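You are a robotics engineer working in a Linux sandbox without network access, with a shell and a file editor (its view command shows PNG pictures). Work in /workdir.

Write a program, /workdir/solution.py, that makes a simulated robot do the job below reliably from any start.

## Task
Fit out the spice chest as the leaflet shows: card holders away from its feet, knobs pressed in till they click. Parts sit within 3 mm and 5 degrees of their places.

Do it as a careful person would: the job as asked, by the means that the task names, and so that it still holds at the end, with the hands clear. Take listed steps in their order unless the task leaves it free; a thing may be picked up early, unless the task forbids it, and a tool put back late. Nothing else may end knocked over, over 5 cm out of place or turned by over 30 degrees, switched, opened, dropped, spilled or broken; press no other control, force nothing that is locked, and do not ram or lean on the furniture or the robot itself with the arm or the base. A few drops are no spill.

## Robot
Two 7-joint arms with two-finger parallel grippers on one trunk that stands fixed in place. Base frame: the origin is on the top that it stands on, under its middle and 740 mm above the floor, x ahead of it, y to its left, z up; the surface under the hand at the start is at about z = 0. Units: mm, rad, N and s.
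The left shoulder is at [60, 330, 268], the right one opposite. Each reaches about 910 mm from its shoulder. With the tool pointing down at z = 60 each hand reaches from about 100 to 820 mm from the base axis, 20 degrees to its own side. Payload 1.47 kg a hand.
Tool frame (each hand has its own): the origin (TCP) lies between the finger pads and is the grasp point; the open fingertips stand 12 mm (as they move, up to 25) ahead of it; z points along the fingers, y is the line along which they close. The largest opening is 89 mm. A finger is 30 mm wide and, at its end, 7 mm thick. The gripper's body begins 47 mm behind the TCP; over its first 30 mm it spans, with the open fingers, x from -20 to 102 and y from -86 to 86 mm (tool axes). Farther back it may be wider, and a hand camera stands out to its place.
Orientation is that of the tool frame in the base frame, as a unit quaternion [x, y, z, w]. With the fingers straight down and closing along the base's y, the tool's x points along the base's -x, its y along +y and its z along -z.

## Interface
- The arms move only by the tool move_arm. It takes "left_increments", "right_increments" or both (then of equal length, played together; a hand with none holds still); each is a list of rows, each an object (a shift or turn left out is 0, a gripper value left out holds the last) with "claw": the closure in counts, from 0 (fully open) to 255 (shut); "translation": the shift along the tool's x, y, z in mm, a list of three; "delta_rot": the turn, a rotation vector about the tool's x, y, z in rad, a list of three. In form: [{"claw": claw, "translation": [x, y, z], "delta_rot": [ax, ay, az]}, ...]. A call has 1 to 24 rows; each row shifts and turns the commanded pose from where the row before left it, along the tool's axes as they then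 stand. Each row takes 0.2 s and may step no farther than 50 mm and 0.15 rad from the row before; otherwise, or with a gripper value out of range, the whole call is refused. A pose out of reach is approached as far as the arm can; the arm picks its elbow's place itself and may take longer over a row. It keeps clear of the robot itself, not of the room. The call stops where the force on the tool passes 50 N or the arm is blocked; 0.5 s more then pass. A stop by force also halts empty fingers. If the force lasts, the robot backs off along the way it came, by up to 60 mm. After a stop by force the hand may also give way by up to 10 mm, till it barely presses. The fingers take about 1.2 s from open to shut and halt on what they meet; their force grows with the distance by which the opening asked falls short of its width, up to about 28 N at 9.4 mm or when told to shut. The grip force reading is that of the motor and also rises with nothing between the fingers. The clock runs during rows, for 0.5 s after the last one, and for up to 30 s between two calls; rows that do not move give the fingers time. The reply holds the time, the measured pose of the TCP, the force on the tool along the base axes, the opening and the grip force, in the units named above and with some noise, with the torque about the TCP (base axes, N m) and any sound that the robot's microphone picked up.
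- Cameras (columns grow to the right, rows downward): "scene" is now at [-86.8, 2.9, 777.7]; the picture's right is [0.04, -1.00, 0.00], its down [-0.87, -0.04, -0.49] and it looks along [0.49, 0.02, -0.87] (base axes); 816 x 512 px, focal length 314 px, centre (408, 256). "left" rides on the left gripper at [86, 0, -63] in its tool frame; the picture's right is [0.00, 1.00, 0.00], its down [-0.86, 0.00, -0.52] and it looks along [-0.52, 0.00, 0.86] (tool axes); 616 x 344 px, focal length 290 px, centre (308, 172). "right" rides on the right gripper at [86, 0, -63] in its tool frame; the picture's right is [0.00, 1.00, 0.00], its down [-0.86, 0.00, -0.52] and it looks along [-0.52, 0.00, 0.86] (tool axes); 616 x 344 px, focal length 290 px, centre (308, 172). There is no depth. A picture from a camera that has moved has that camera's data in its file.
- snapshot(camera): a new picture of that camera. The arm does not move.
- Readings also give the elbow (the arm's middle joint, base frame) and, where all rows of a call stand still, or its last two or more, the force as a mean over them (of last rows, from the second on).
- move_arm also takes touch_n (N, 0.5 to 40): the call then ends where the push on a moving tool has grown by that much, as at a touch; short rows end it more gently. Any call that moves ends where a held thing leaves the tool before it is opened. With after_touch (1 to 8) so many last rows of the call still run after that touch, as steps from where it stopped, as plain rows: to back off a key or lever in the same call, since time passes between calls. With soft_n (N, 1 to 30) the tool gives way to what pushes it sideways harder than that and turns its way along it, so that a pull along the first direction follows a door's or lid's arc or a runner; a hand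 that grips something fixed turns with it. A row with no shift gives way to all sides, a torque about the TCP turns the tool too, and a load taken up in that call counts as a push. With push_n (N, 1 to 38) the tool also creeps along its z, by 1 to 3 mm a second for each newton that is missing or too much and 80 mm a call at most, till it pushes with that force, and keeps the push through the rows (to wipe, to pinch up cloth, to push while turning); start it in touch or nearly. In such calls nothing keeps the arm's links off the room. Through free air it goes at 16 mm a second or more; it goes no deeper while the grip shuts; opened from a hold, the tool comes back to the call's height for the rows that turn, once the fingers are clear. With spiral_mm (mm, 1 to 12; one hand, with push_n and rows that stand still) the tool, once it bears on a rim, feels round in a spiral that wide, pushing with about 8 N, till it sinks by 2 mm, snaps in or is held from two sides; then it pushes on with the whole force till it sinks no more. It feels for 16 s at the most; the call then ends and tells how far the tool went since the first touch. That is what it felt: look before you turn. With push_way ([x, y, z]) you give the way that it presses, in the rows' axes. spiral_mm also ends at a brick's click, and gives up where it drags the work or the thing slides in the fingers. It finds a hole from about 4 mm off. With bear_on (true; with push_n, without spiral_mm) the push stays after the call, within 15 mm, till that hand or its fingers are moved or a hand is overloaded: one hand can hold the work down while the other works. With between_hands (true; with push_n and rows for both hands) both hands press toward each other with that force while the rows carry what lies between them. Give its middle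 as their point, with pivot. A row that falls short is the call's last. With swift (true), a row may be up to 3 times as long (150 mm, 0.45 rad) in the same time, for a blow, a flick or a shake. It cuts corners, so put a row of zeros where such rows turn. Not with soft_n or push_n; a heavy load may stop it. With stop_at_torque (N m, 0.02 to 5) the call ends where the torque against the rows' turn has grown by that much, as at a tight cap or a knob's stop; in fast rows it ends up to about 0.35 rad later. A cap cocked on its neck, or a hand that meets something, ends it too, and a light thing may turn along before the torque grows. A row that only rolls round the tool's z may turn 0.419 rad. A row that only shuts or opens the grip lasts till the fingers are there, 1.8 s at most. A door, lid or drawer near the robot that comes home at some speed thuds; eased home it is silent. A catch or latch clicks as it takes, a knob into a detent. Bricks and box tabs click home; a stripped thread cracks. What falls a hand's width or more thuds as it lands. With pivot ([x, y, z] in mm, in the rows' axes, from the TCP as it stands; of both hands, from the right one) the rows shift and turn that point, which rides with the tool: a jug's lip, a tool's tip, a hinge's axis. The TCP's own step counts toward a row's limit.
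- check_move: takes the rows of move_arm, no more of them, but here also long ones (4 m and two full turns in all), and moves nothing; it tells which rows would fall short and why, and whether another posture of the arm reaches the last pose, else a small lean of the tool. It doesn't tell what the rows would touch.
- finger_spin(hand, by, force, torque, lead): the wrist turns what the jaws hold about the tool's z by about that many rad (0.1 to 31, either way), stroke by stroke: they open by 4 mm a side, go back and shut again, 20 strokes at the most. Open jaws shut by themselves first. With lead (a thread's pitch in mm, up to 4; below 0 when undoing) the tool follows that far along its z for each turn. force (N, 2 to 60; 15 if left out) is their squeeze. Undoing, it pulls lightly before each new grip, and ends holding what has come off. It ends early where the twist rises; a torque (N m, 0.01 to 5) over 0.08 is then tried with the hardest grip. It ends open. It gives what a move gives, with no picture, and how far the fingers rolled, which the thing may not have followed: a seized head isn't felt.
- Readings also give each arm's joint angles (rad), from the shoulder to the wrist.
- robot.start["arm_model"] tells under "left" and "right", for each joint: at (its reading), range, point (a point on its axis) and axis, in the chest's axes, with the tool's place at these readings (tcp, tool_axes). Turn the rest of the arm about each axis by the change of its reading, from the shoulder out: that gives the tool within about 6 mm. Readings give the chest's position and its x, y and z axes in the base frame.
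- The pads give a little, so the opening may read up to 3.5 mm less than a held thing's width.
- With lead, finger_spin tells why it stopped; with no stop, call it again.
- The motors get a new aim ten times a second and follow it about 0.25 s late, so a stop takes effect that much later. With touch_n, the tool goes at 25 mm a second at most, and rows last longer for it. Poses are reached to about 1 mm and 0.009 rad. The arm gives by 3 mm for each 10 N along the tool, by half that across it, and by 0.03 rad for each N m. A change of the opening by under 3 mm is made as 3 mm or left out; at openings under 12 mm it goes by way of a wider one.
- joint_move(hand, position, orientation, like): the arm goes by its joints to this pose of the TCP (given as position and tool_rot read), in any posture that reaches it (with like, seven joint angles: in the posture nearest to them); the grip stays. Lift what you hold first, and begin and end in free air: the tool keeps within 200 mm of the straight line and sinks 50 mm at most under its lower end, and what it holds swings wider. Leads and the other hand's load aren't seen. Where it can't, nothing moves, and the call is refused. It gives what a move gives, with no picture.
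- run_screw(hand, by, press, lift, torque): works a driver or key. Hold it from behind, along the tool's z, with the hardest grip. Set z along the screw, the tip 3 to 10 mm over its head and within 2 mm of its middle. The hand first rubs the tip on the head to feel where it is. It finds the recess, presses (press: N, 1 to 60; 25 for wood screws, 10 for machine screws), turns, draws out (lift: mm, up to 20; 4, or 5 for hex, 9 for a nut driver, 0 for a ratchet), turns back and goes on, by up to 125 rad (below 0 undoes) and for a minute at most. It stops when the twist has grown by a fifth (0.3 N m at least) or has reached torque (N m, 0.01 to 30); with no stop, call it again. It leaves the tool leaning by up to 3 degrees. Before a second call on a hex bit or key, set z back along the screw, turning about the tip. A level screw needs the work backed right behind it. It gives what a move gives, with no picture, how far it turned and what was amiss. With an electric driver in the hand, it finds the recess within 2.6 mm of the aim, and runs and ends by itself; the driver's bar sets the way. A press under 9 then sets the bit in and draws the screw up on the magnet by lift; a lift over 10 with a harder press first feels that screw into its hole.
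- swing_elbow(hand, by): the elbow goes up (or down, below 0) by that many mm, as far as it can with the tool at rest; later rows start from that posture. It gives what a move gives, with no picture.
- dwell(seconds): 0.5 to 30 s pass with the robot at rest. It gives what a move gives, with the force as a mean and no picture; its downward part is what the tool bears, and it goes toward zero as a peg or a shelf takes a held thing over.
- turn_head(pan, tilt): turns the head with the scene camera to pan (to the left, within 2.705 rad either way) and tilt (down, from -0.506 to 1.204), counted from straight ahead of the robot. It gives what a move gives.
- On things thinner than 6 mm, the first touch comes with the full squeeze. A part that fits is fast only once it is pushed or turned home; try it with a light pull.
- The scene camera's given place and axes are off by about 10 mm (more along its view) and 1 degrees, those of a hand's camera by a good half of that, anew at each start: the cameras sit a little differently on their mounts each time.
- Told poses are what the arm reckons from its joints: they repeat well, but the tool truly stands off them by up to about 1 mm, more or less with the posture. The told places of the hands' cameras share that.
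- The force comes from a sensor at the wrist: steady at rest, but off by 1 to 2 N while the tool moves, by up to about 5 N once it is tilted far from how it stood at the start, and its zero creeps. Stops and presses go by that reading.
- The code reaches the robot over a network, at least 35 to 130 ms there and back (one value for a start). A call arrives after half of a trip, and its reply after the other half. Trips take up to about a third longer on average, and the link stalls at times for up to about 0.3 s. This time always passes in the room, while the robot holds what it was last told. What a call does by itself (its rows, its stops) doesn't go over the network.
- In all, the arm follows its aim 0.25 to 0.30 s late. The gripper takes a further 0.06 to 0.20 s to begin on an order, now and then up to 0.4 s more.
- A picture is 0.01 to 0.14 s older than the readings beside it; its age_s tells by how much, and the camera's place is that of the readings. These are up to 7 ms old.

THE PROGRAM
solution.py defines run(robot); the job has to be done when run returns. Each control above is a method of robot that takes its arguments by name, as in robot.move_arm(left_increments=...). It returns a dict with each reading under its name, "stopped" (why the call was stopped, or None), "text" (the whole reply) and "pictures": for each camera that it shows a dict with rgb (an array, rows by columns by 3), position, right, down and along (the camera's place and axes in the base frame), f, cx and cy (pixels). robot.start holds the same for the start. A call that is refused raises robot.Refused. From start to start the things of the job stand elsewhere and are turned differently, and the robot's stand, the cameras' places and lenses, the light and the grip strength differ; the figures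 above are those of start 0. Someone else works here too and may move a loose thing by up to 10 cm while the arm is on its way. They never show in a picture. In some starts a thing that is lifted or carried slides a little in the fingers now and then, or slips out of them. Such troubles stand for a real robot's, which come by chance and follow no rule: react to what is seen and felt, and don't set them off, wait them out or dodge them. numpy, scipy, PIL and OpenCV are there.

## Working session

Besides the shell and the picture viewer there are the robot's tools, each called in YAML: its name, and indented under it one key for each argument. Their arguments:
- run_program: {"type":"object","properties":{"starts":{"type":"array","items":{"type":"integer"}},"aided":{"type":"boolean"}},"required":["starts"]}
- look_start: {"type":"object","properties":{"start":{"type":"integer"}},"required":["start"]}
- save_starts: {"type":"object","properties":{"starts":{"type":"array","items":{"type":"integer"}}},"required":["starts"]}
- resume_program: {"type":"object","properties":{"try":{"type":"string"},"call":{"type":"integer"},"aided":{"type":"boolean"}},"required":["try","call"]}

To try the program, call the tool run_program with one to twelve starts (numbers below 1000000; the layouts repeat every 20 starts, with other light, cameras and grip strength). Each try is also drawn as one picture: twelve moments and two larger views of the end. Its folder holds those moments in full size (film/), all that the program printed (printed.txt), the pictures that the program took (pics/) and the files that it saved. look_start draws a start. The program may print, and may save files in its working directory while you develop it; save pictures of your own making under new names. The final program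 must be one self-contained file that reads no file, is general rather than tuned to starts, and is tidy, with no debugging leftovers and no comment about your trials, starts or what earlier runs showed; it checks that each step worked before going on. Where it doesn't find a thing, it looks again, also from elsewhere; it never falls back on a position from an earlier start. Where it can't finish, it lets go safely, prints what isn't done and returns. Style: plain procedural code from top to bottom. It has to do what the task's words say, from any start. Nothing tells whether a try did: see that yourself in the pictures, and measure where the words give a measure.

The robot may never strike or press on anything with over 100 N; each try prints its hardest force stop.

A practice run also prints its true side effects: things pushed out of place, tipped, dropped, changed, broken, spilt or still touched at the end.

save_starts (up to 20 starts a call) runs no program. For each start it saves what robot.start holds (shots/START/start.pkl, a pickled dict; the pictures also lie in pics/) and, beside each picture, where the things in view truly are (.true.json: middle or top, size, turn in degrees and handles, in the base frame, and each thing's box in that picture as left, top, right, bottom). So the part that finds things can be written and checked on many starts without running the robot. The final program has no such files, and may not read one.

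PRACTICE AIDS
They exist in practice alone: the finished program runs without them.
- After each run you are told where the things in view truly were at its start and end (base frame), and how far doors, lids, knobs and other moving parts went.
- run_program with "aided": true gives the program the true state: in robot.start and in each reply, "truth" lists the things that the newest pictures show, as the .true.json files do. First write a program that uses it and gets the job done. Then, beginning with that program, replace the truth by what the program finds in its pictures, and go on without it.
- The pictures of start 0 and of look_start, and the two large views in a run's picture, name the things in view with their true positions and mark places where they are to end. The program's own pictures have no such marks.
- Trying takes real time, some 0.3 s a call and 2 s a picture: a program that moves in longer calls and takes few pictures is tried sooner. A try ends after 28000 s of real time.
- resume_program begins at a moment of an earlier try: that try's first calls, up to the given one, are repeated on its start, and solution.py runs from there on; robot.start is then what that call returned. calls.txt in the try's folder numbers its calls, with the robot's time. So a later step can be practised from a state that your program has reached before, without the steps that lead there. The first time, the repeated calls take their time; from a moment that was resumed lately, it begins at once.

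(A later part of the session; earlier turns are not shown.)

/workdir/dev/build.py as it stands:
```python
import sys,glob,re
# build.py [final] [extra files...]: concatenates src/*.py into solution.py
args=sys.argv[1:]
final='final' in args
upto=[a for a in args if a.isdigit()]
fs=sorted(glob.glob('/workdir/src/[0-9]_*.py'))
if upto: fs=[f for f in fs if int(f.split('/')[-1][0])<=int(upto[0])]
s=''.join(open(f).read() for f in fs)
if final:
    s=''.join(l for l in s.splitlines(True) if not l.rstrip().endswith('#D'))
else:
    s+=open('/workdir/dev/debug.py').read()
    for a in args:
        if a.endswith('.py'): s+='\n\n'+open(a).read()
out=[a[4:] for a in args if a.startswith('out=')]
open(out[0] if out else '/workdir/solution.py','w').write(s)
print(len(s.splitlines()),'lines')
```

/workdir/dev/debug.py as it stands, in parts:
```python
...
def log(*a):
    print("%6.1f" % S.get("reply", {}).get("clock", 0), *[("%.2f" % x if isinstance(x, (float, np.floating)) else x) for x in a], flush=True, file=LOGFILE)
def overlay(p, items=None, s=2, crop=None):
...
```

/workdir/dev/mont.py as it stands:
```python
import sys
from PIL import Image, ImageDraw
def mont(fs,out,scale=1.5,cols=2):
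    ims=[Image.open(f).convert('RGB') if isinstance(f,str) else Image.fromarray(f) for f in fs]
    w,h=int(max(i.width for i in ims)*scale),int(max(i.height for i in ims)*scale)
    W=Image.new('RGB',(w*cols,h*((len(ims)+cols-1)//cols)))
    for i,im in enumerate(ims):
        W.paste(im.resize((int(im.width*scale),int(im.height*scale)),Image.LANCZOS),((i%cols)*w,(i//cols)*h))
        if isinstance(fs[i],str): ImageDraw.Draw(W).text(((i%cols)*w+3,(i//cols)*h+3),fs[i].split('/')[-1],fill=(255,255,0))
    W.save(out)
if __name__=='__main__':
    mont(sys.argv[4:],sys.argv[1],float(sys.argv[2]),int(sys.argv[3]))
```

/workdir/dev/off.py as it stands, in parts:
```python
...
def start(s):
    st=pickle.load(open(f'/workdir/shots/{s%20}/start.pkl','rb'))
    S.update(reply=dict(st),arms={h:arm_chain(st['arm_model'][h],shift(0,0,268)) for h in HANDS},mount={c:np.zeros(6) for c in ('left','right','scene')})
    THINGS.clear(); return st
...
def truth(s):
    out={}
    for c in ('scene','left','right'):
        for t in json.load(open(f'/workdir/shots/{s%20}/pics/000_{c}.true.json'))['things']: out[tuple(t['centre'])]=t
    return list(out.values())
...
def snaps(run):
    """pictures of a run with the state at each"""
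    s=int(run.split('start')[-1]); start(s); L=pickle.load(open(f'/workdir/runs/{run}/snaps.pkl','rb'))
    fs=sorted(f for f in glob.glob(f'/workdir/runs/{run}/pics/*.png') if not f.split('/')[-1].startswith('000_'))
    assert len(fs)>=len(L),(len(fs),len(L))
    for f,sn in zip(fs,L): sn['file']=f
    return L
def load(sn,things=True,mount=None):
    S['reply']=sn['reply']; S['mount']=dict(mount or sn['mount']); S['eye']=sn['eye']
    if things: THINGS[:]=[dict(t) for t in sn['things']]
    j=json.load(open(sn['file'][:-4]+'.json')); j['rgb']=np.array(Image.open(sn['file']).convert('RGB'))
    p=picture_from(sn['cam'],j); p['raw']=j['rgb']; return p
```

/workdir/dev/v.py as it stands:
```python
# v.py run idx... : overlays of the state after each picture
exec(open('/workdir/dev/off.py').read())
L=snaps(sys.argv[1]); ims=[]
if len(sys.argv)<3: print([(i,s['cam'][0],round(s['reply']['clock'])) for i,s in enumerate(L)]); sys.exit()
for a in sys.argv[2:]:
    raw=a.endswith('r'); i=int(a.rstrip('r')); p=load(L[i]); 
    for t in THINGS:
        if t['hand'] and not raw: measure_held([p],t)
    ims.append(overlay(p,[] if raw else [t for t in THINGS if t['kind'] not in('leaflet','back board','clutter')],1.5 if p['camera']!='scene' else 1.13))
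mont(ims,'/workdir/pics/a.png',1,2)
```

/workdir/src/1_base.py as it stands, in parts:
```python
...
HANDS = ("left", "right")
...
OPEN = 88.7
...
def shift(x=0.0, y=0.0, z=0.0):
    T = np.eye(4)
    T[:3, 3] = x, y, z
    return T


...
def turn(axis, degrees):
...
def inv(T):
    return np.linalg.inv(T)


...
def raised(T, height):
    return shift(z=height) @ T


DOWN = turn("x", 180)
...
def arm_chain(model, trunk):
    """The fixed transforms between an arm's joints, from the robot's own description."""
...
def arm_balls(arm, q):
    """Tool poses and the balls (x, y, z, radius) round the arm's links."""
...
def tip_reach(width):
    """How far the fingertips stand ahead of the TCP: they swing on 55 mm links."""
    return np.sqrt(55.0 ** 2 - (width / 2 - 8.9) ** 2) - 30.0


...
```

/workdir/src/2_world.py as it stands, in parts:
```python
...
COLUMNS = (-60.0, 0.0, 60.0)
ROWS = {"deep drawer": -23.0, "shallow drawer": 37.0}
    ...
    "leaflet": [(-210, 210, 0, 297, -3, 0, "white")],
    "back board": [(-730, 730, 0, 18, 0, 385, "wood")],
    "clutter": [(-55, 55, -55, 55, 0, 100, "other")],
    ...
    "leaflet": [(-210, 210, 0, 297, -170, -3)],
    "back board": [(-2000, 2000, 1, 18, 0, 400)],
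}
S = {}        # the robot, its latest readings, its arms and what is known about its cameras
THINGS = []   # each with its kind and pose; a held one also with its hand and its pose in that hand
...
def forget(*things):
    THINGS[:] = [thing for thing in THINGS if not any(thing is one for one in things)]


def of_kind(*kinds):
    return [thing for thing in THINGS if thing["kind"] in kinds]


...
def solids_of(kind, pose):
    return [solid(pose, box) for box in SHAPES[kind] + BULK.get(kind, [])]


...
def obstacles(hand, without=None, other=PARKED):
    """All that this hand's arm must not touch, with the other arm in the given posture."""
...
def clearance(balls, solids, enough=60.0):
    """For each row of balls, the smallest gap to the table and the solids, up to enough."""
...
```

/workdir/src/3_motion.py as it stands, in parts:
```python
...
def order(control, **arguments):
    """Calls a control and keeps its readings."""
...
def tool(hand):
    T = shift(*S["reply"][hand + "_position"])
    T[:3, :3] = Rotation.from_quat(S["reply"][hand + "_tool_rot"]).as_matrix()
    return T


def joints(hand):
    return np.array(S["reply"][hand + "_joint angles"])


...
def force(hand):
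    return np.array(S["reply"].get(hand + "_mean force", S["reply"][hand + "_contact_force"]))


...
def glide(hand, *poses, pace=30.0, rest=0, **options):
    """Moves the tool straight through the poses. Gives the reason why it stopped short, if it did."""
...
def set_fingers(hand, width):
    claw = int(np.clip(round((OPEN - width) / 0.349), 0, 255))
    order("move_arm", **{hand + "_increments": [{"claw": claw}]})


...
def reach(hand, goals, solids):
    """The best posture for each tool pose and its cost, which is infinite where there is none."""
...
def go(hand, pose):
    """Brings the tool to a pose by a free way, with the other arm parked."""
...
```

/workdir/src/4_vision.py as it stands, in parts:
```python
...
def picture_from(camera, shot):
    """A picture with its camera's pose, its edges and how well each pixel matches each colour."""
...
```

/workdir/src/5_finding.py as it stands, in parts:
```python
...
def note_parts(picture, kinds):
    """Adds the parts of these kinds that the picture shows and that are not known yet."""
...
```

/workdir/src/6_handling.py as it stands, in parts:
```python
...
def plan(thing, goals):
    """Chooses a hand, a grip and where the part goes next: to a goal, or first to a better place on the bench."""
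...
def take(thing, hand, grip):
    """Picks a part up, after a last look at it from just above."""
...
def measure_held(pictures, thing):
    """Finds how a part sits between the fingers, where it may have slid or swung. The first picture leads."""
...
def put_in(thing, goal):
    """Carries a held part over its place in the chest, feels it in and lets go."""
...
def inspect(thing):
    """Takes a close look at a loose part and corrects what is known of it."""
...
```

```bash
cd /workdir; cat > dev/t7.py <<'E'
exec(open('/workdir/dev/off.py').read())
L=snaps('017_start2'); p=load(L[21])
q=np.array([1.13,-0.56,0,2.62,-0.6,0.93,-1.69])+np.array([-0.03,0.06,0.04,-0.04,0.02,0.01,0.01])
T,b=arm_balls(S['arms']['left'],q); print(T[0][:3,3]); print(b[0])
print(joints('right'), tool('right')[:3,3])
for t in THINGS: print(t['kind'],t['pose'][:3,3], clearance(b,solids_of(t['kind'],t['pose']),200))
E
python3 dev/t7.py; python3 dev/v.py 017_start2 9r 22r 48r 47
```

```text
[289.32  39.43 238.92]
[[ 60.   330.   268.    50.  ]
 [ 24.35 311.86 268.    50.  ]
 [ -9.52 294.63 268.    52.  ]
 [-20.39 315.99 311.88  52.  ]
 [-31.26 337.36 355.76  52.  ]
 [  1.52 356.73 360.15  50.  ]
 [ 33.91 381.28 373.31  48.  ]
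 [ 23.03 402.64 417.19  47.  ]
 [ 13.25 421.87 456.68  47.  ]
 [-14.36 432.03 496.17  50.  ]
 [ -7.31 402.67 549.81  47.  ]
 [ 38.02 423.76 550.77  45.  ]
 [ 80.62 443.58 551.67  45.  ]
 [111.42 375.28 598.65  45.  ]
 [ 84.65 333.94 583.22  47.  ]
 [ 63.11 309.47 575.33  45.  ]
 [ 80.06 274.03 553.39  44.  ]
 [ 97.02 238.59 531.45  44.  ]
 [146.06 202.94 524.37  40.  ]
 [190.07 162.5  510.91  38.  ]
 [206.64 114.5  478.19  42.  ]
 [163.51 109.18 453.47  46.  ]
 [163.23  32.92 460.24  48.  ]
 [187.96  34.2  416.8   46.  ]
 [212.7   35.48 373.37  44.  ]]
[ 0.76  0.23  0.03  1.91 -0.01  1.   -0.78] [430.3  40.3 176.6]
chest [400.    37.49   0.  ] [200.]
back board [468.58 481.4   -0.  ] [35.23]
leaflet [411.49 260.34  -0.  ] [99.5]
rack [134.62  80.73   0.  ] [200.]
short divider [369.98  40.36  80.  ] [200.]
short divider [430.3   40.3  175.92] [200.]
long divider [399.95  48.49  80.  ] [200.]
block [675.85 195.34   0.  ] [200.]
deep drawer [ 527.64 -140.11   74.  ] [200.]
deep drawer [601.41 -29.75  74.  ] [200.]
deep drawer [849.35 216.11  74.  ] [200.]
shallow drawer [762.47  15.9   74.  ] [200.]
shallow drawer [683.46 316.81  74.  ] [200.]
shallow drawer [789.51 -86.81  74.  ] [200.]
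clutter [966.9  368.28   0.  ] [200.]
clutter [ 797.02 -528.3     0.  ] [200.]
clutter [ 372.33 -641.55    0.  ] [200.]
```

View /workdir/pics/a.png

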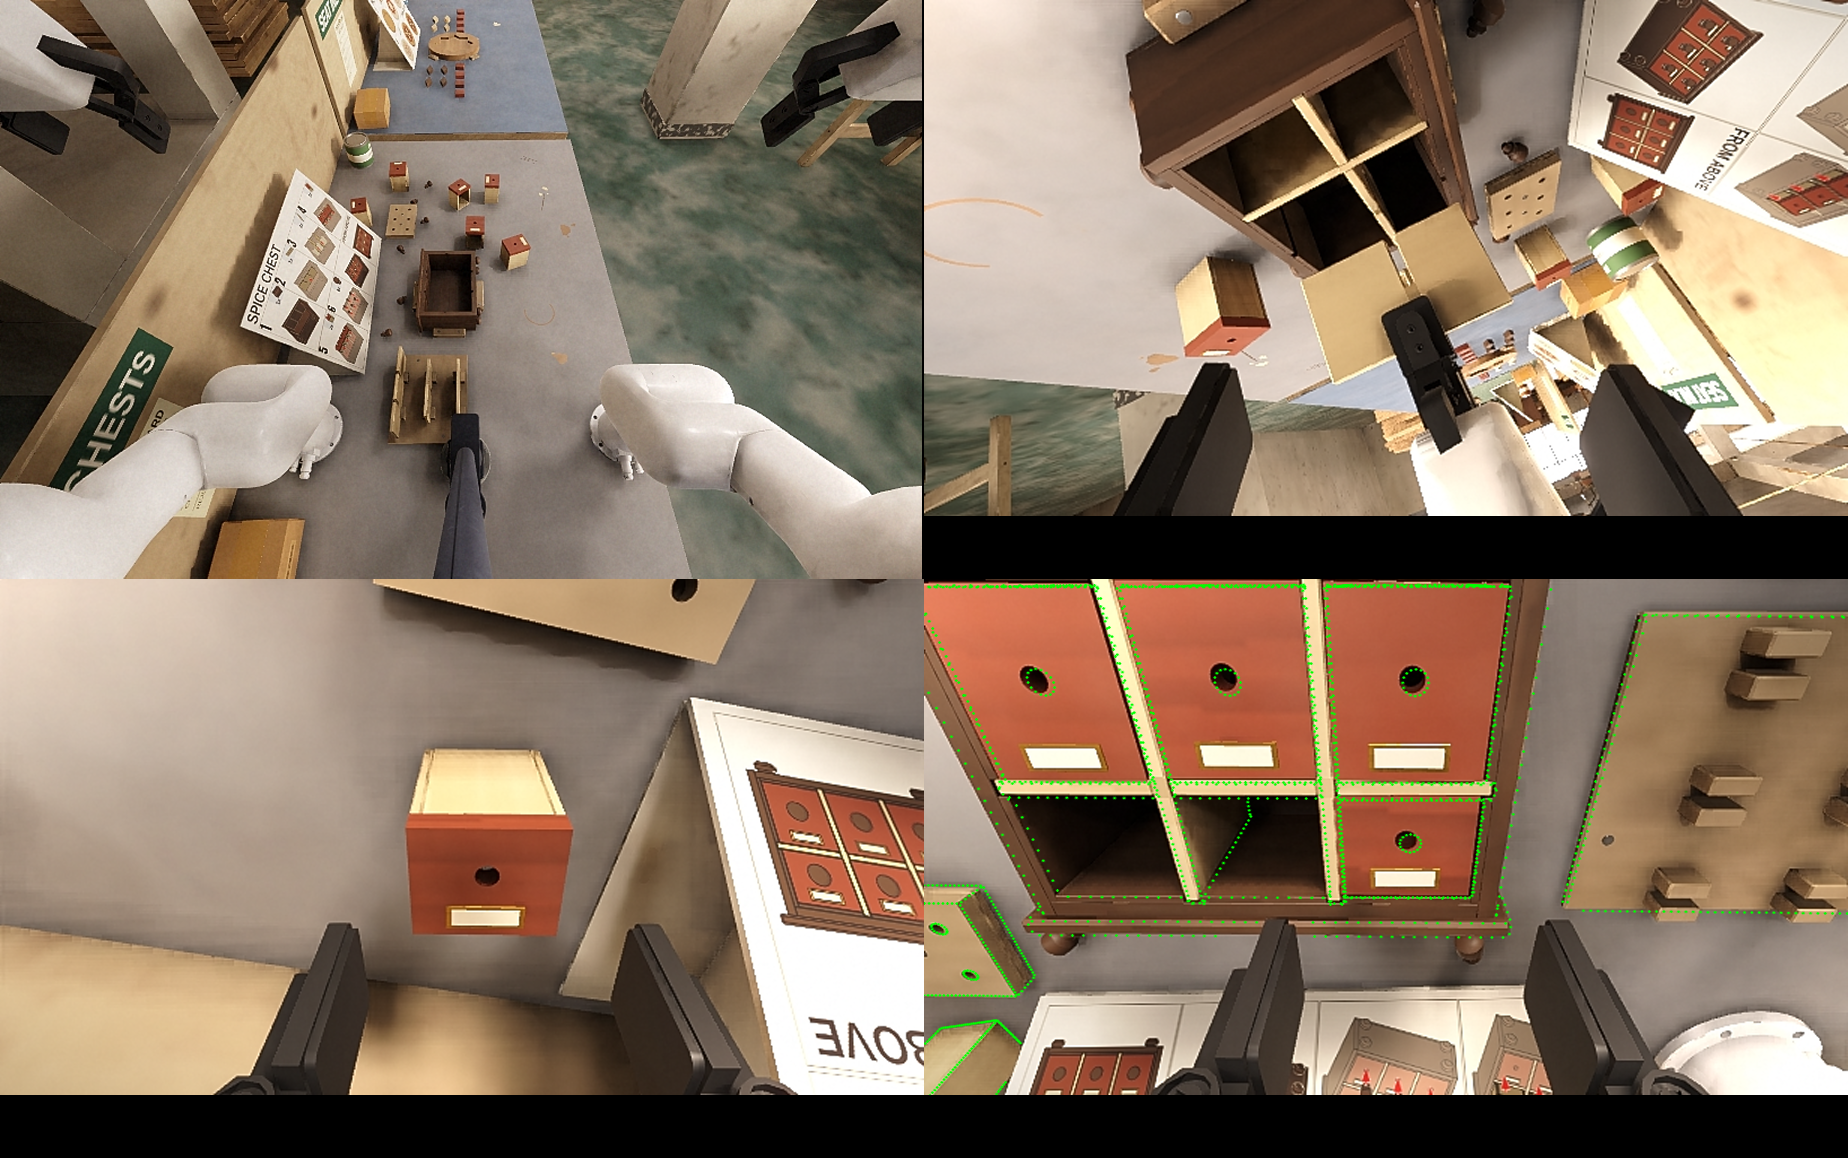

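```bash
cd /workdir; cat > dev/t7.py <<'E'
exec(open('/workdir/dev/off.py').read())
L=snaps('017_start2'); p=load(L[10]); p=load(L[9],mount=L[10]['mount'],things=False)
def ray(u,v): return p['pose'][:3,:3]@np.r_[(np.array([u,v])-p['centre'])/p['f'],1]
e=p['pose'][:3,3]
for u,v in ((0,445),(100,300),(200,150),(290,20)):
    r=ray(u/1.13,v/1.13); 
    for y in (481,487,505): print(u,v,y,e+r*(y-e[1])/r[1])
im=overlay(p,[t for t in THINGS if t['kind'] in('back board','leaflet')],2.2)
Image.fromarray(im[:,:1000]).save('pics/a.png')
E
python3 dev/t7.py; ls runs/017_start2/film
```

```text
0 445 481 [-33.26 481.   416.66]
0 445 487 [-32.52 487.   411.84]
0 445 505 [-30.3  505.   397.37]
100 300 481 [143.06 481.   413.48]
100 300 487 [146.01 487.   408.62]
100 300 505 [154.88 505.   394.03]
200 150 481 [461.76 481.   412.81]
200 150 487 [468.73 487.   407.94]
200 150 505 [489.61 505.   393.33]
290 20 481 [1054.4   481.    404.02]
290 20 487 [1068.81  487.    399.03]
290 20 505 [1112.05  505.    384.09]
00_0s.png
01_20s.png
02_48s.png
03_74s.png
04_98s.png
05_128s.png
06_152s.png
07_190s.png
08_235s.png
09_292s.png
10_366s.png
11_453s.png
```

View /workdir/pics/a.png

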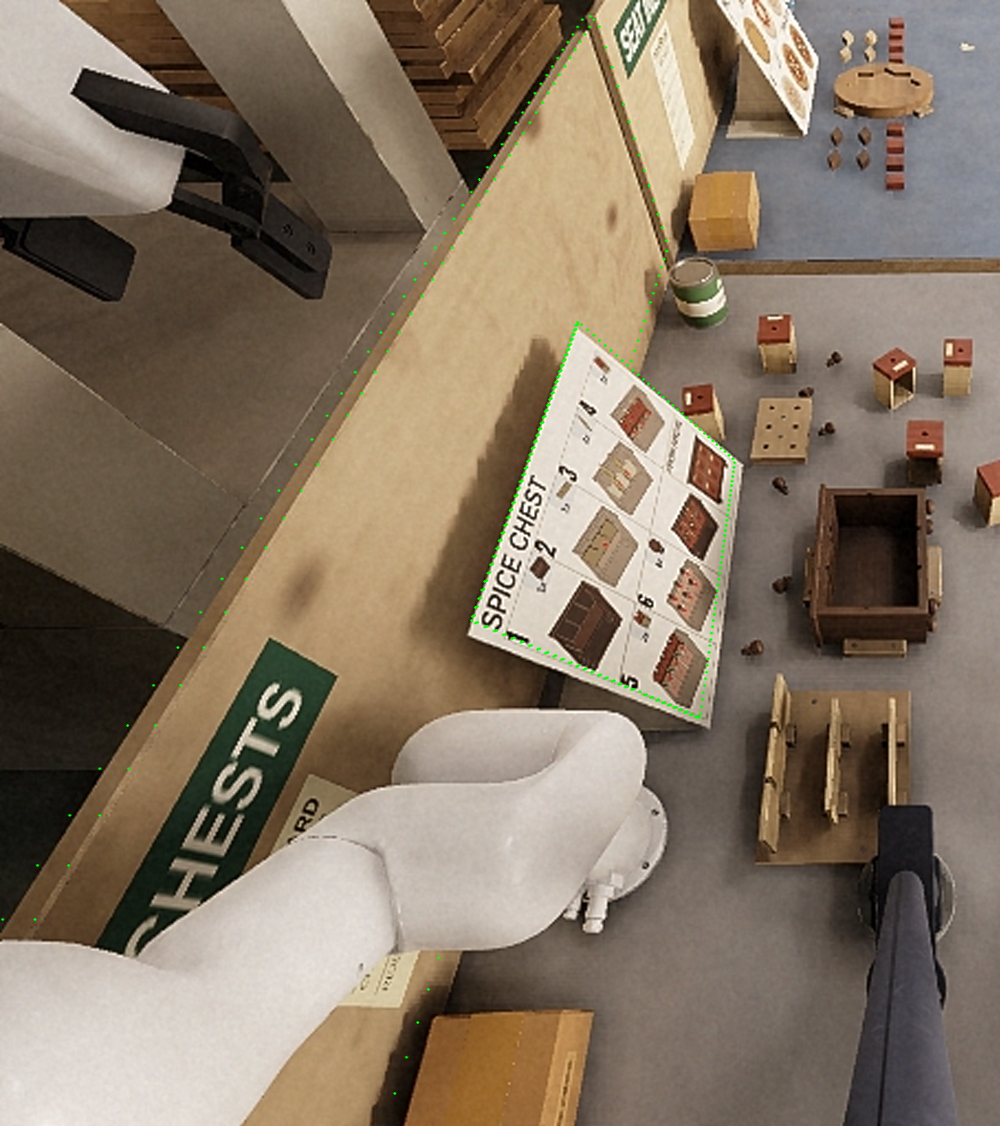

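```bash
cd /workdir; cat > dev/t7.py <<'E'
exec(open('/workdir/dev/off.py').read())
L=snaps('017_start2'); p=load(L[10]); p=load(L[9],mount=L[10]['mount'],things=False)
def ray(u,v): return p['pose'][:3,:3]@np.r_[((np.array([u,v])+.5)/2.2-.5-p['centre'])/p['f'],1]
e=p['pose'][:3,3]
for u,v in ((460,955),(446,1005),(668,272),(650,350),(725,100)):
    r=ray(u,v); print('bottom',u,v,e+r*(0-e[2])/r[2])
for u,v in ((585,30),(200,645),(20,950),(0,935),(180,648)):
    r=ray(u,v); 
    for y in (460,481): print('top',u,v,y,e+r*(y-e[1])/r[1])
E
python3 dev/t7.py; python3 - <<'E'
import json
for t in json.load(open('/workdir/shots/2/pics/000_scene.true.json'))['things']:
    if 'knob' not in t['name'] and 'drawer' not in t['name']: print({k:v for k,v in t.items() if k!='box'})
E
python3 -c "
from PIL import Image
im=Image.open('/workdir/runs/017_start2/film/07_190s.png'); print(im.size)"
```

```text
bottom 460 955 [-52.72 460.33   0.  ]
bottom 446 1005 [-95.81 458.98   0.  ]
bottom 668 272 [1112.75  463.64    0.  ]
bottom 650 350 [882.11 452.67   0.  ]
bottom 725 100 [1841.55  453.84    0.  ]
top 585 30 460 [1084.38  460.    404.96]
top 585 30 481 [1138.53  481.    386.77]
top 200 645 460 [101.31 460.   406.72]
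top 200 645 481 [110.21 481.   388.61]
top 20 950 460 [-70.57 460.   402.12]
top 20 950 481 [-69.59 481.   383.8 ]
top 0 935 460 [-64.71 460.   415.13]
top 0 935 481 [-63.46 481.   397.4 ]
top 180 648 460 [ 94.34 460.   416.69]
top 180 648 481 [102.92 481.   399.03]
{'name': 'long divider', 'centre': [135.0, 145.0, 43.0], 'size': [180.0, 6.0, 74.0], 'yaw': 0.0, 'tilt': 0, 'foot_top_z': [6.0, 81.0]}
{'name': 'short divider', 'centre': [135.0, 15.0, 43.0], 'size': [120.0, 6.0, 74.0], 'yaw': 0.0, 'tilt': 0, 'foot_top_z': [6.0, 81.0]}
{'name': 'short divider', 'centre': [135.0, 80.0, 43.0], 'size': [120.0, 6.0, 74.0], 'yaw': 0.0, 'tilt': 0, 'foot_top_z': [6.0, 81.0]}
{'name': 'leaflet', 'centre': [394.0, 341.0, 133.0], 'size': [420.0, 193.0, 265.0], 'yaw': 2.0, 'tilt': 0, 'foot_top_z': [0.0, 265.0]}
(640, 400)
```

View /workdir/runs/017_start2/film/05_128s.png

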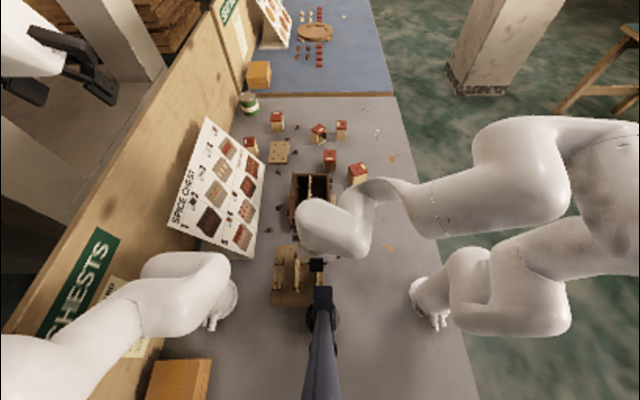

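```bash
cd /workdir; sed -i 's/"back board": \[(-730, 730, 0, 18, 0, 385, "wood")\]/"back board": [(-730, 730, 0, 18, 0, 405, "wood")]/; s/"back board": \[(-2000, 2000, 1, 18, 0, 400)\]/"back board": [(-2000, 2000, -12, 18, 0, 430)]/' src/2_world.py; grep -n "back board" src/2_world.py; head -12 dev/x0.py; cat dev/t5.py; cat dev/t6.py; tail -3 runs/017_start0/calls.txt; python3 dev/v.py 017_start0 | tail -c 200
```

```text
52:    "back board": [(-730, 730, 0, 18, 0, 405, "wood")],
62:    "back board": [(-2000, 2000, -12, 18, 0, 430)],
import json
LOG=[]
def snap(c):
    S['robot'].snapshot(camera=c)
    LOG.append({k:v for k,v in S['reply'].items() if k not in('pictures','text','truth','arm_model')}); LOG[-1]['cam']=c
    json.dump(LOG,open('snaps.json','w'))
C=shift(451,185)@turn('z',-135)@shift(0.7,-0.4)
def setup(robot):
    S.update(robot=robot,reply=robot.start,arms={h:arm_chain(robot.start['arm_model'][h],shift(0,0,268)) for h in HANDS})
    S['aim']={h:tool(h) for h in HANDS}
    new_thing('chest',C); new_thing('rack',C@shift(-265,42)); new_thing('block',C@shift(275,157))
    new_thing('leaflet',C@shift(-39,195)@turn('x',62))
exec(open('/workdir/dev/off.py').read())
ims=[];items=[]
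for r in ('015_start0','015_start2','015_start6'):
    L=snaps(r); s=int(r.split('start')[1]); M,C=pickle.load(open(f'/workdir/runs/{r}/cal.pkl','rb'))
    hs=[sn for sn in L if sn['cam']!='scene'][8:10]
    for k,sn in enumerate(hs):
        p=load(sn,True,M); THINGS[:]=[t for t in THINGS if t['kind']!='leaflet']; rack=of_kind('rack')[0]
        for th in of_kind(*DIVIDERS): th['kind']='short divider'
        sc,sh,rack['pose']=match_near(p,'rack',[rack['pose']],20,[x for x in hiders(p,rack)][:4]); print('rack',round(sc,2),(inv(C)@rack['pose'])[:3,3])
        for th,y in zip(of_kind(*DIVIDERS),RACK_SLOTS): th['pose']=rack['pose']@shift(0,y,RIM)
        for th in of_kind(*DIVIDERS):
            so=hiders(p,th); res=[]
            for kind,a in (('long divider',0),('short divider',0),('short divider',180)):
                sc,sh,T=match_near(p,kind,turns(th['pose'],[a]),8,so); T,share=refine(p,kind,T,so,LOOSE/4); res.append((sc,share,kind,T))
            b=max(res,key=lambda r:r[1]); th['kind'],th['pose']=b[2:]
            print(s,k,np.array([r[:2] for r in res]).ravel(),b[2],(inv(C)@b[3])[:3,3],round(heading(inv(C)@b[3]),1))
        ims.append(overlay(p,of_kind(*DIVIDERS,'rack'),1.5,560))
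mont(ims,'/workdir/pics/a.png',1,3)
exec(open('/workdir/dev/off.py').read())
def world(s):
    st=start(s); tr=truth(s)
    ld=[t for t in tr if 'long' in t['name']][0]
    C=shift(*ld['centre'][:2])@turn('z',ld['yaw'])@shift(265,-107)
    new_thing('chest',C); new_thing('rack',C@shift(-265,42)); new_thing('block',C@shift(275.9,157.7)); 
    lf=[t for t in tr if 'leaflet' in t['name']]
    new_thing('leaflet',shift(*lf[0]['centre'][:2])@turn('z',lf[0]['yaw'])@shift(0,-96)@turn('x',62) if lf else C@shift(-39,195)@turn('x',62))
    new_thing('back board',C@shift(0,450-(37 if ld['yaw']==0 else 37))); new_thing('clutter',C@shift(580,332))
    new_thing('long divider',C@shift(-265,107,80)); new_thing('short divider',C@shift(-265,42,80)); new_thing('short divider',C@shift(-265,-23,80))
    for t in tr:
        if 'drawer' in t['name']: new_thing(t['name'],shift(*t['centre'][:2],74)@turn('z',t['yaw']))
        if 'knob' in t['name']:
            new_thing('knob',shift(*t['centre'][:2],18) if t['tilt']==0 else shift(*t['centre'][:2])@turn('z',t['yaw']+KY)@shift(7)@resting('knob',turn('y',76)))
    p=picture_from('scene',st['pictures']['scene']); p['colours'][...,1]=1; S['bench']=p
    return C
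KY=0
if __name__=='__main__':
  for s in map(int,sys.argv[1:]):
    C=world(s); out=[]; t0=time.time()
    jobs=[('long divider',[C@shift(0,11,80)@turn('z',a) for a in (0,180)])]+[('short divider',[C@shift(x,3,80)@turn('z',90)]) for x in (-30,30)]
    jobs+=[(k,[C@shift(x,ROWS[k],80)]) for k in DRAWERS for x in COLUMNS]+[('knob',[C@shift(x,ROWS[k]-4,80)@turn('z',a) for a in range(0,360,30)]) for k in DRAWERS for x in COLUMNS]
    for kind,goals in jobs:
        c=[t for t in of_kind(kind) if not t['done']]
        if not c: continue
        th=c[0]; tag=kind[0]+kind[-2]+':'
        try:
            for i in range(3):
                hand,g,T,fin=plan(th,goals); th['pose']=T; tag+=hand[0].upper()+'%.1f'%S['plan cost']
                if kind=='knob': tag+='(%d)'%round(np.degrees(np.arcsin(g['pose'][2,0]))) if fin else ''
                if fin: break
        except Trouble: tag+='FAIL%s'%th['pose'][:2,3].round(); th['pose']=goals[0]
        th['done']=True; out.append(tag)
    print(s,' '.join(out),round(time.time()-t0),flush=True)
285 455.4 s joint_move
286 456.5 s turn_head
287 456.6 s snapshot
, 296), (38, 'r', 308), (39, 'l', 322), (40, 'l', 335), (41, 'l', 369), (42, 'l', 380), (43, 'r', 392), (44, 'r', 406), (45, 'r', 418), (46, 'l', 430), (47, 'l', 440), (48, 'l', 452), (49, 's', 456)]
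```

```bash
cd /workdir; cat > dev/t8.py <<'E'
exec(open('/workdir/dev/off.py').read())
L=snaps('017_start0'); p=load(L[49])
t0=time.time(); note_parts(p,('knob',)); print(time.time()-t0)
for t in truth(0):
    if 'knob' in t['name']: print(t)
Image.fromarray(overlay(p,of_kind('knob'),4)[300:1500,800:2400]).save('pics/a.png')
E
python3 dev/t8.py
```

```text
 456.5    part? knob 0.79 1.00 [ 32.5 255.   10. ] (array([ 22.94, 258.1 ,   6.81]), -66)
 456.5    part? knob 0.51 1.00 [1047.5  282.5   10. ] (array([1046.49,  265.03,    6.81]), 155)
 456.5    part? knob 0.53 1.00 [1020.  310.   10.] (array([1005.72,  335.41,    6.81]), -39)
 456.5    part? knob 0.85 1.00 [ 425.  -172.5   10. ] (array([ 434.36, -175.8 ,    6.81]), 163)
 456.5    part? knob 0.92 1.00 [ 352.5 -250.    10. ] (array([ 357.67, -261.3 ,    6.81]), 110)
 456.5    part? knob 0.86 1.00 [547.5  90.   10. ] (array([534.45,  86.82,   6.81]), 15)
 456.5    part? knob 0.87 1.00 [375.   32.5  10. ] (array([387.2 ,  32.78,   6.81]), -177)
 456.5    part? knob 0.89 1.00 [ 177.5 -130.    10. ] (array([ 178.79, -118.94,    6.81]), -91)
 456.5    part? knob 0.78 0.87 [467.5  50.   10. ] (array([474.73,  52.89,   6.81]), 179)
 456.5    part? knob 0.64 0.92 [1085.  235.   10.] (array([1116.54,  230.97,    6.81]), -176)
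 456.5    part? knob 0.55 0.67 [627.5 285.   10. ] (array([629.94, 300.56,   6.81]), -100)
 456.5    part? knob 0.56 0.77 [ 647.5 -212.5   10. ] (array([ 649.08, -212.73,    6.81]), 45)
 456.5    part? knob 0.49 0.65 [652.5 280.   10. ] (array([649.57, 294.6 ,   6.81]), -96)
 456.5    part? knob 0.51 0.36 [682.5 355.   10. ] (array([704.92, 361.33,   6.81]), 172)
6.039260149002075
{'name': 'turned knob', 'centre': [541.0, 90.0, 8.0], 'size': [19.0, 19.0, 30.0], 'yaw': 148.0, 'tilt': 76, 'foot_top_z': [-7.0, 23.0], 'box': [419, 180, 434, 201]}
{'name': 'turned knob', 'centre': [356.0, -253.0, 8.0], 'size': [19.0, 19.0, 30.0], 'yaw': -22.0, 'tilt': 76, 'foot_top_z': [-7.0, 23.0], 'box': [142, 44, 168, 64]}
{'name': 'turned knob', 'centre': [180.0, -125.0, 8.0], 'size': [19.0, 19.0, 30.0], 'yaw': 42.0, 'tilt': 76, 'foot_top_z': [-7.0, 23.0]}
{'name': 'turned knob', 'centre': [465.0, 59.0, 8.0], 'size': [19.0, 19.0, 30.0], 'yaw': 165.0, 'tilt': 76, 'foot_top_z': [-7.0, 23.0], 'box': [401, 136, 425, 154]}
{'name': 'turned knob', 'centre': [423.0, -172.0, 8.0], 'size': [19.0, 19.0, 30.0], 'yaw': -123.0, 'tilt': 76, 'foot_top_z': [-7.0, 23.0], 'box': [227, 101, 244, 125]}
{'name': 'turned knob', 'centre': [380.0, 33.0, 8.0], 'size': [19.0, 19.0, 30.0], 'yaw': 55.0, 'tilt': 76, 'foot_top_z': [-7.0, 23.0], 'box': [397, 63, 415, 90]}
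```

View /workdir/pics/a.png

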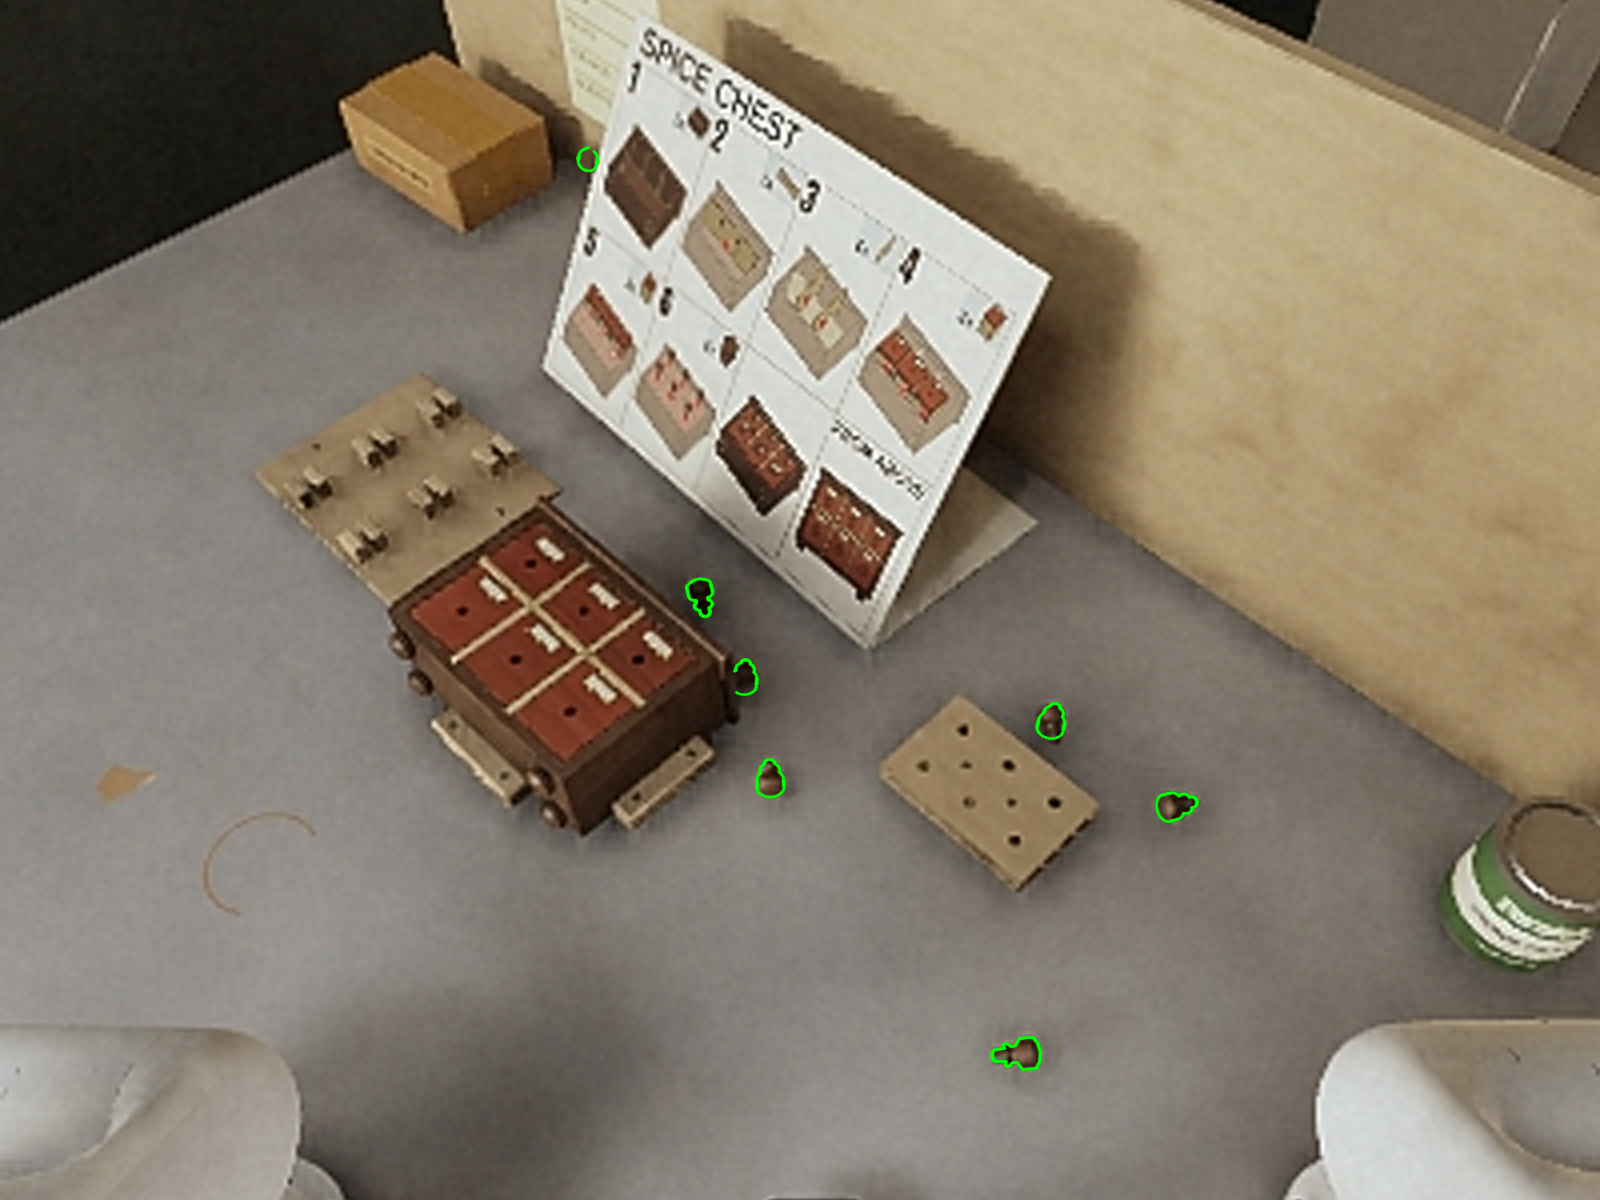

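```bash
cd /workdir; cat > dev/x2.py <<'E'
def wake(robot):
    S.update(robot=robot, reply=robot.start, mount={camera: np.zeros(6) for camera in HANDS + ("scene",)},
             arms={hand: arm_chain(robot.start["arm_model"][hand], shift(z=268)) for hand in HANDS})
    S["aim"] = {hand: tool(hand) for hand in HANDS}
    S["eye"] = {hand: inv(tool(hand)) @ picture_from(hand, robot.start["pictures"][hand])["told"] for hand in HANDS}
import pickle
_look=look; SNAPS=[]
def look(camera):
    p=_look(camera)
    SNAPS.append({'cam':camera,'reply':{k:v for k,v in S['reply'].items() if k not in('pictures','text','truth','arm_model')},'things':[dict(t) for t in THINGS],'mount':dict(S['mount']),'eye':S['eye'],'arms':S['arms']})
    pickle.dump(SNAPS,open('snaps.pkl','wb'))
    return p
def again(robot,run,k=-1):
    sn=pickle.load(open(f'/workdir/runs/{run}/snaps.pkl','rb'))[k]; s=int(run.split('start')[-1])
    st=pickle.load(open(f'/workdir/shots/{s%20}/start.pkl','rb'))
    S.update(robot=robot,mount=sn['mount'],eye=sn['eye'],arms=sn.get('arms') or {h:arm_chain(st['arm_model'][h],shift(z=268)) for h in HANDS})
    THINGS[:]=sn['things']; order('dwell',seconds=0.5); S['aim']={h:tool(h) for h in HANDS}
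E
cat > dev/x4.py <<'E'
def press(hand,T):
    best=[(reach(hand,(raised(T@turn('z',a)@DOWN,22+tip_reach(0)+15))[None],obstacles(hand))[1][0],a) for a in range(0,360,30)]
    P=raised(T@turn('z',min(best)[1])@DOWN,22+tip_reach(0))
    set_fingers(hand,0); go(hand,raised(P,40)); look(hand)
    glide(hand,raised(P,14))
    glide(hand,raised(P,-3),pace=1.01,touch_n=3); log('touch',tool(hand)[2,3]-P[2,3],force(hand))
    for i in range(12):
        glide(hand,raised(S['aim'][hand],-1.5)); log('press',tool(hand)[2,3]-P[2,3],force(hand),{k:v for k,v in S['reply'].items() if 'sound' in k}, S['reply']['text'][-200:] if 'click' in S['reply']['text'] else '')
        if force(hand)[2]>30: break
    glide(hand,raised(P,50)); set_fingers(hand,OPEN); look(hand)
def run(robot):
    again(robot,'017_start0'); C=of_kind('chest')[0]['pose']
    S['bench']=look('scene'); note_parts(S['bench'],('knob',))
    for t in of_kind('knob'):
        try: inspect(t)
        except Trouble as e: log('T',e); forget(t)
    for x in COLUMNS[:2]:
        goals=[C@shift(x,ROWS['deep drawer']-4,80)@turn('z',a) for a in range(0,360,30)]
        th=sorted([t for t in of_kind('knob') if not t['done']],key=lambda t:t['pose'][0,3])[0]
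        hand,g,T,fin=plan(th,goals); log('PLAN',hand,fin,S['plan cost'],g)
        take(th,hand,g); measure_held([look(hand)],th)
        put_in(th,T); th['done']=True; press(hand,th['pose'])
E
python3 dev/build.py dev/x2.py dev/x4.py
```

```text
1408 lines
```

resume_program:
  try: "017_start0"
  call: 287

```text
start 0: the program ran to its end; ended at 615 s after 110 calls; force stops 0; side effects: none; picture: runs/018_start0/film.png
truly, at the start (base frame, mm): long divider middle [714.0, 297.0, 43.0], turned -135.0 degrees; short divider middle [622.0, 389.0, 43.0], turned -135.0 degrees; short divider middle [668.0, 343.0, 43.0], turned -135.0 degrees; deep drawer middle [295.0, 290.0, 37.0], turned -136.0 degrees; deep drawer middle [195.0, 184.0, 37.0], turned -120.0 degrees; deep drawer middle [129.0, 52.0, 37.0], turned -106.0 degrees; shallow drawer middle [310.0, -199.0, 37.0], turned -149.0 degrees; shallow drawer middle [294.0, 68.0, 37.0], turned 0.0 degrees; shallow drawer middle [433.0, -13.0, 37.0], turned 65.0 degrees; turned knob middle [541.0, 90.0, 8.0], turned 148.0 degrees; turned knob middle [356.0, -253.0, 8.0], turned -22.0 degrees; turned knob middle [180.0, -125.0, 8.0], turned 42.0 degrees; turned knob middle [465.0, 59.0, 8.0], turned 165.0 degrees; turned knob middle [423.0, -172.0, 8.0], turned -123.0 degrees; turned knob middle [380.0, 33.0, 8.0], turned 55.0 degrees; spice chest middle [451.0, 185.0, 42.0], turned -135.0 degrees
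truly, at the end (base frame, mm): long divider middle [458.0, 179.0, 42.0], turned -135.0 degrees; short divider middle [474.0, 206.0, 42.0], turned -45.0 degrees; short divider middle [432.0, 163.0, 42.0], turned -45.0 degrees; deep drawer middle [477.0, 245.0, 42.0], turned -135.0 degrees; deep drawer middle [392.0, 160.0, 42.0], turned -135.0 degrees; deep drawer middle [435.0, 203.0, 42.0], turned -135.0 degrees; shallow drawer middle [434.0, 119.0, 42.0], turned -135.0 degrees; shallow drawer middle [519.0, 202.0, 42.0], turned -135.0 degrees; shallow drawer middle [477.0, 160.0, 42.0], turned -135.0 degrees; turned knob middle [541.0, 90.0, 8.0], turned 148.0 degrees; turned knob middle [432.0, 205.0, 86.0], turned -177.0 degrees; turned knob middle [216.0, -136.0, 9.0], turned 73.0 degrees; turned knob middle [465.0, 59.0, 8.0], turned 165.0 degrees; turned knob middle [423.0, -172.0, 8.0], turned -123.0 degrees; turned knob middle [380.0, 33.0, 8.0], turned 55.0 degrees; spice chest middle [451.0, 185.0, 42.0], turned -135.0 degrees
```

```bash
cd /workdir; grep -v "part?" runs/018_start0/log.txt | cut -c1-260; python3 dev/v.py 018_start0; ls runs/018_start0/pics | head -40
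```

```text
 468.8    posture off [-0.05  0.02  0.06 -0.    0.03  0.   -0.03] [ 2.24 -0.3  -1.    2.86 -0.07  1.12 -2.79]
 468.8 inspect knob -> knob 0.47 1.00 [ 46.7  261.84   6.81] -180
 468.8 T no view of that place
 472.2    posture off [-0.06 -0.01  0.06 -0.   -0.02  0.    0.01] [ 1.64  0.24 -0.47  2.12 -0.02  1.07 -2.18]
 473.8 inspect knob -> knob 0.88 1.00 [ 357.42 -260.52    6.81] 110
 476.0 inspect knob -> knob 0.81 1.00 [ 414.94 -173.73    6.81] 7
 479.0 inspect knob -> knob 0.86 1.00 [386.45  32.7    6.81] -174
 484.7 inspect knob -> knob 0.82 1.00 [534.05  86.78   6.81] 16
 489.3    posture off [-0.05 -0.    0.05  0.01 -0.02 -0.01  0.01] [ 1.29  0.25 -0.    2.19  0.    0.7  -1.85]
 489.3 inspect knob -> knob 0.91 1.00 [ 178.47 -118.38    6.81] -89
 489.3 T no view of that place
 500.6 inspect knob -> knob 0.72 1.00 [463.01  64.61   6.81] -63
 500.6 PLAN left False 4.49 {'pose': array([[  0.24,  -0.  ,   0.97, -16.2 ],
       [  0.  ,  -1.  ,  -0.  ,   0.  ],
       [  0.97,   0.  ,  -0.24,  18.04],
       [  0.  ,   0.  ,   0.  ,   1.  ]]), 'width': 19.0, 'open': 35.0, 'flaw': 0.0, 'final': False}
 515.3    before grip knob 0.82 1.00 [ 0.53 -0.51  0.72] 0.10
 521.1    stop: stopped in row 7 (left hand): the force on the tool changed by as much as was asked; the commanded pose now li
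 521.1    table at -2.25 [-0.2  0.3  0.6]
 524.1    gripped 18.40 [-0.29  0.22 -0.14]
 525.5    held knob 0.77 0.84 [ 3.45  0.5  -5.02] [ 0.02 21.09  0.02]
 529.1    chest 0.00 [0. 0. 0.] [-0.  0. -0.]
 529.1    held knob 0.82 0.77 [-19.13   0.7   10.65] [ 0.01 43.15 -0.  ]
 533.5    peck 0 at -0.60 [-0.4 -0.3  0.2] False
 533.5    seated [-0.4 -0.3  0.2] 18.40 short 88.91
 540.7    stop: stopped in row 3 (left hand): the force on the tool changed by as much as was asked; the commanded pose now li
 540.7 touch 22.71 [-0.2 -0.2  0.5]
 541.7 press 22.01 [-1.4  0.5  3.3] {} 
 542.6 press 20.81 [-2.3  1.1  5.7] {} 
 543.4 press 20.31 [-4.   1.1  8.6] {} 
 544.2 press 19.81 [-4.   2.2  9.5] {} 
 545.1 press 19.01 [-4.6  1.6 11.5] {} 
 545.9 press 18.41 [-6.8  2.7 15.3] {} 
 546.8 press 17.21 [-8.1  3.6 18.7] {} 
 547.6 press 16.71 [-9.5  4.4 20.9] {} 
 548.4 press 16.01 [-10.2   4.9  22.9] {} 
 549.2 press 14.91 [-11.2   6.   25.7] {} 
 550.1 press 14.41 [-12.4   5.2  27.4] {} 
 550.9 press 13.91 [-13.1   5.7  29.3] {} 
 554.0 PLAN right True 1.04 {'pose': array([[ -0.77,   0.  ,   0.64, -19.07],
       [  0.  ,   1.  ,   0.  ,  -0.  ],
       [ -0.64,   0.  ,  -0.77,  25.67],
       [  0.  ,   0.  ,   0.  ,   1.  ]]), 'width': 19.0, 'open': 35.0, 'flaw': 0.6, 'final': True}
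 566.4    before grip knob 0.87 1.00 [ 0.19 -1.95  0.45] 0.65
 571.9    stop: stopped in row 7 (right hand): the force on the tool changed by as much as was asked; the commanded pose now l
 571.9    table at -2.45 [ 0.  -0.3  0.4]
 574.1    gripped 18.40 [-0.16 -0.33  0.2 ]
 575.7    held knob 0.78 0.94 [ 0.22 -0.07 -0.76] [ 0.05  0.81 -0.04]
 578.8    posture off [-0.09  0.    0.1  -0.   -0.02  0.01  0.01] [ 0.91  0.18  0.03  2.08 -0.74  1.1   0.54]
 582.4    chest 0.75 [-0.77 -0.33  0.13] [-0.25  0.07 -0.01]
 582.4    held knob 0.87 0.89 [-0.82  0.54  0.53] [ 0.03  1.86 -0.02]
 587.5    peck 0 at -1.18 [-0.3 -0.4  0. ] False
 587.5    seated [-0.3 -0.4  0. ] 18.40 short 4.67
 601.2    stop: stopped in row 17 (right hand): the force on the tool changed by as much as was asked; the commanded pose now 
 601.2 touch 0.62 [-0.5 -0.6  1. ]
 602.0 press 0.52 [-1.4 -0.5  3.4] {} 
 602.9 press 0.42 [-1.6 -1.   4.7] {} 
 603.7 press 0.42 [-1.8 -0.8  5.9] {} 
 604.5 press 0.32 [-1.5 -2.   8.4] {} 
 605.4 press 0.22 [-1.4 -2.   9.6] {} 
 606.2 press 0.02 [-1.7 -2.4 11.8] {} 
 607.0 press -0.38 [-1.7 -2.4 12.8] {} 
 607.9 press -0.48 [-2.1 -2.2 14.4] {} 
 608.8 press -0.88 [-3.5 -3.7 16.7] {} 
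 609.6 press -0.98 [-4.3 -4.5 18.7] {} 
 610.4 press -0.98 [-4.8 -5.4 20.1] {} 
 611.3 press -1.08 [-4.1 -5.9 21.4] {} 
[(0, 's', 458), (1, 'l', 469), (2, 'l', 474), (3, 'l', 476), (4, 'l', 479), (5, 'l', 485), (6, 'l', 489), (7, 'r', 501), (8, 'l', 515), (9, 'l', 526), (10, 'l', 529), (11, 'l', 538), (12, 'l', 554), (13, 'r', 566), (14, 'r', 576), (15, 'r', 582), (16, 'r', 596), (17, 'r', 615)]
328_scene.json
328_scene.png
330_scene.json
330_scene.png
333_left.json
333_left.png
336_left.json
336_left.png
338_left.json
338_left.png
340_left.json
340_left.png
344_left.json
344_left.png
347_left.json
347_left.png
352_right.json
352_right.png
360_left.json
360_left.png
367_left.json
367_left.png
370_left.json
370_left.png
379_left.json
379_left.png
396_left.json
396_left.png
404_right.json
404_right.png
411_right.json
411_right.png
415_right.json
415_right.png
426_right.json
426_right.png
443_right.json
443_right.png
```

```bash
cd /workdir; sed -i 's/for f,sn in zip(fs,L): sn/for f,sn in zip(fs[len(fs)-len(L):],L): sn/' dev/off.py; python3 dev/v.py 018_start0 13 14 15 16r 17r 9; cat runs/018_start0/calls.txt | tail -32
```

```text
 575.7    held knob 0.78 0.94 [ 0.22 -0.07 -0.76] [ 0.05  0.81 -0.04]
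 582.4    held knob 0.87 0.89 [-0.82  0.54  0.53] [ 0.03  1.86 -0.02]
 525.5    held knob 0.77 0.84 [ 3.45  0.5  -5.02] [ 0.02 21.09  0.02]
366 575.8 s snapshot
367 578.8 s joint_move
368 581.6 s joint_move
369 582.4 s move_arm
370 582.5 s snapshot
371 583.6 s move_arm
372 584.6 s move_arm
373 586.6 s move_arm
374 587.5 s move_arm
375 588.5 s move_arm
376 589.5 s move_arm
377 591.1 s move_arm
378 594.6 s joint_move
379 596.1 s joint_move
380 596.2 s snapshot
381 597.1 s move_arm
382 601.2 s move_arm
383 602.0 s move_arm
384 602.9 s move_arm
385 603.7 s move_arm
386 604.5 s move_arm
387 605.4 s move_arm
388 606.2 s move_arm
389 607.0 s move_arm
390 607.9 s move_arm
391 608.8 s move_arm
392 609.6 s move_arm
393 610.4 s move_arm
394 611.3 s move_arm
395 612.6 s move_arm
396 614.7 s move_arm
397 614.8 s snapshot
```

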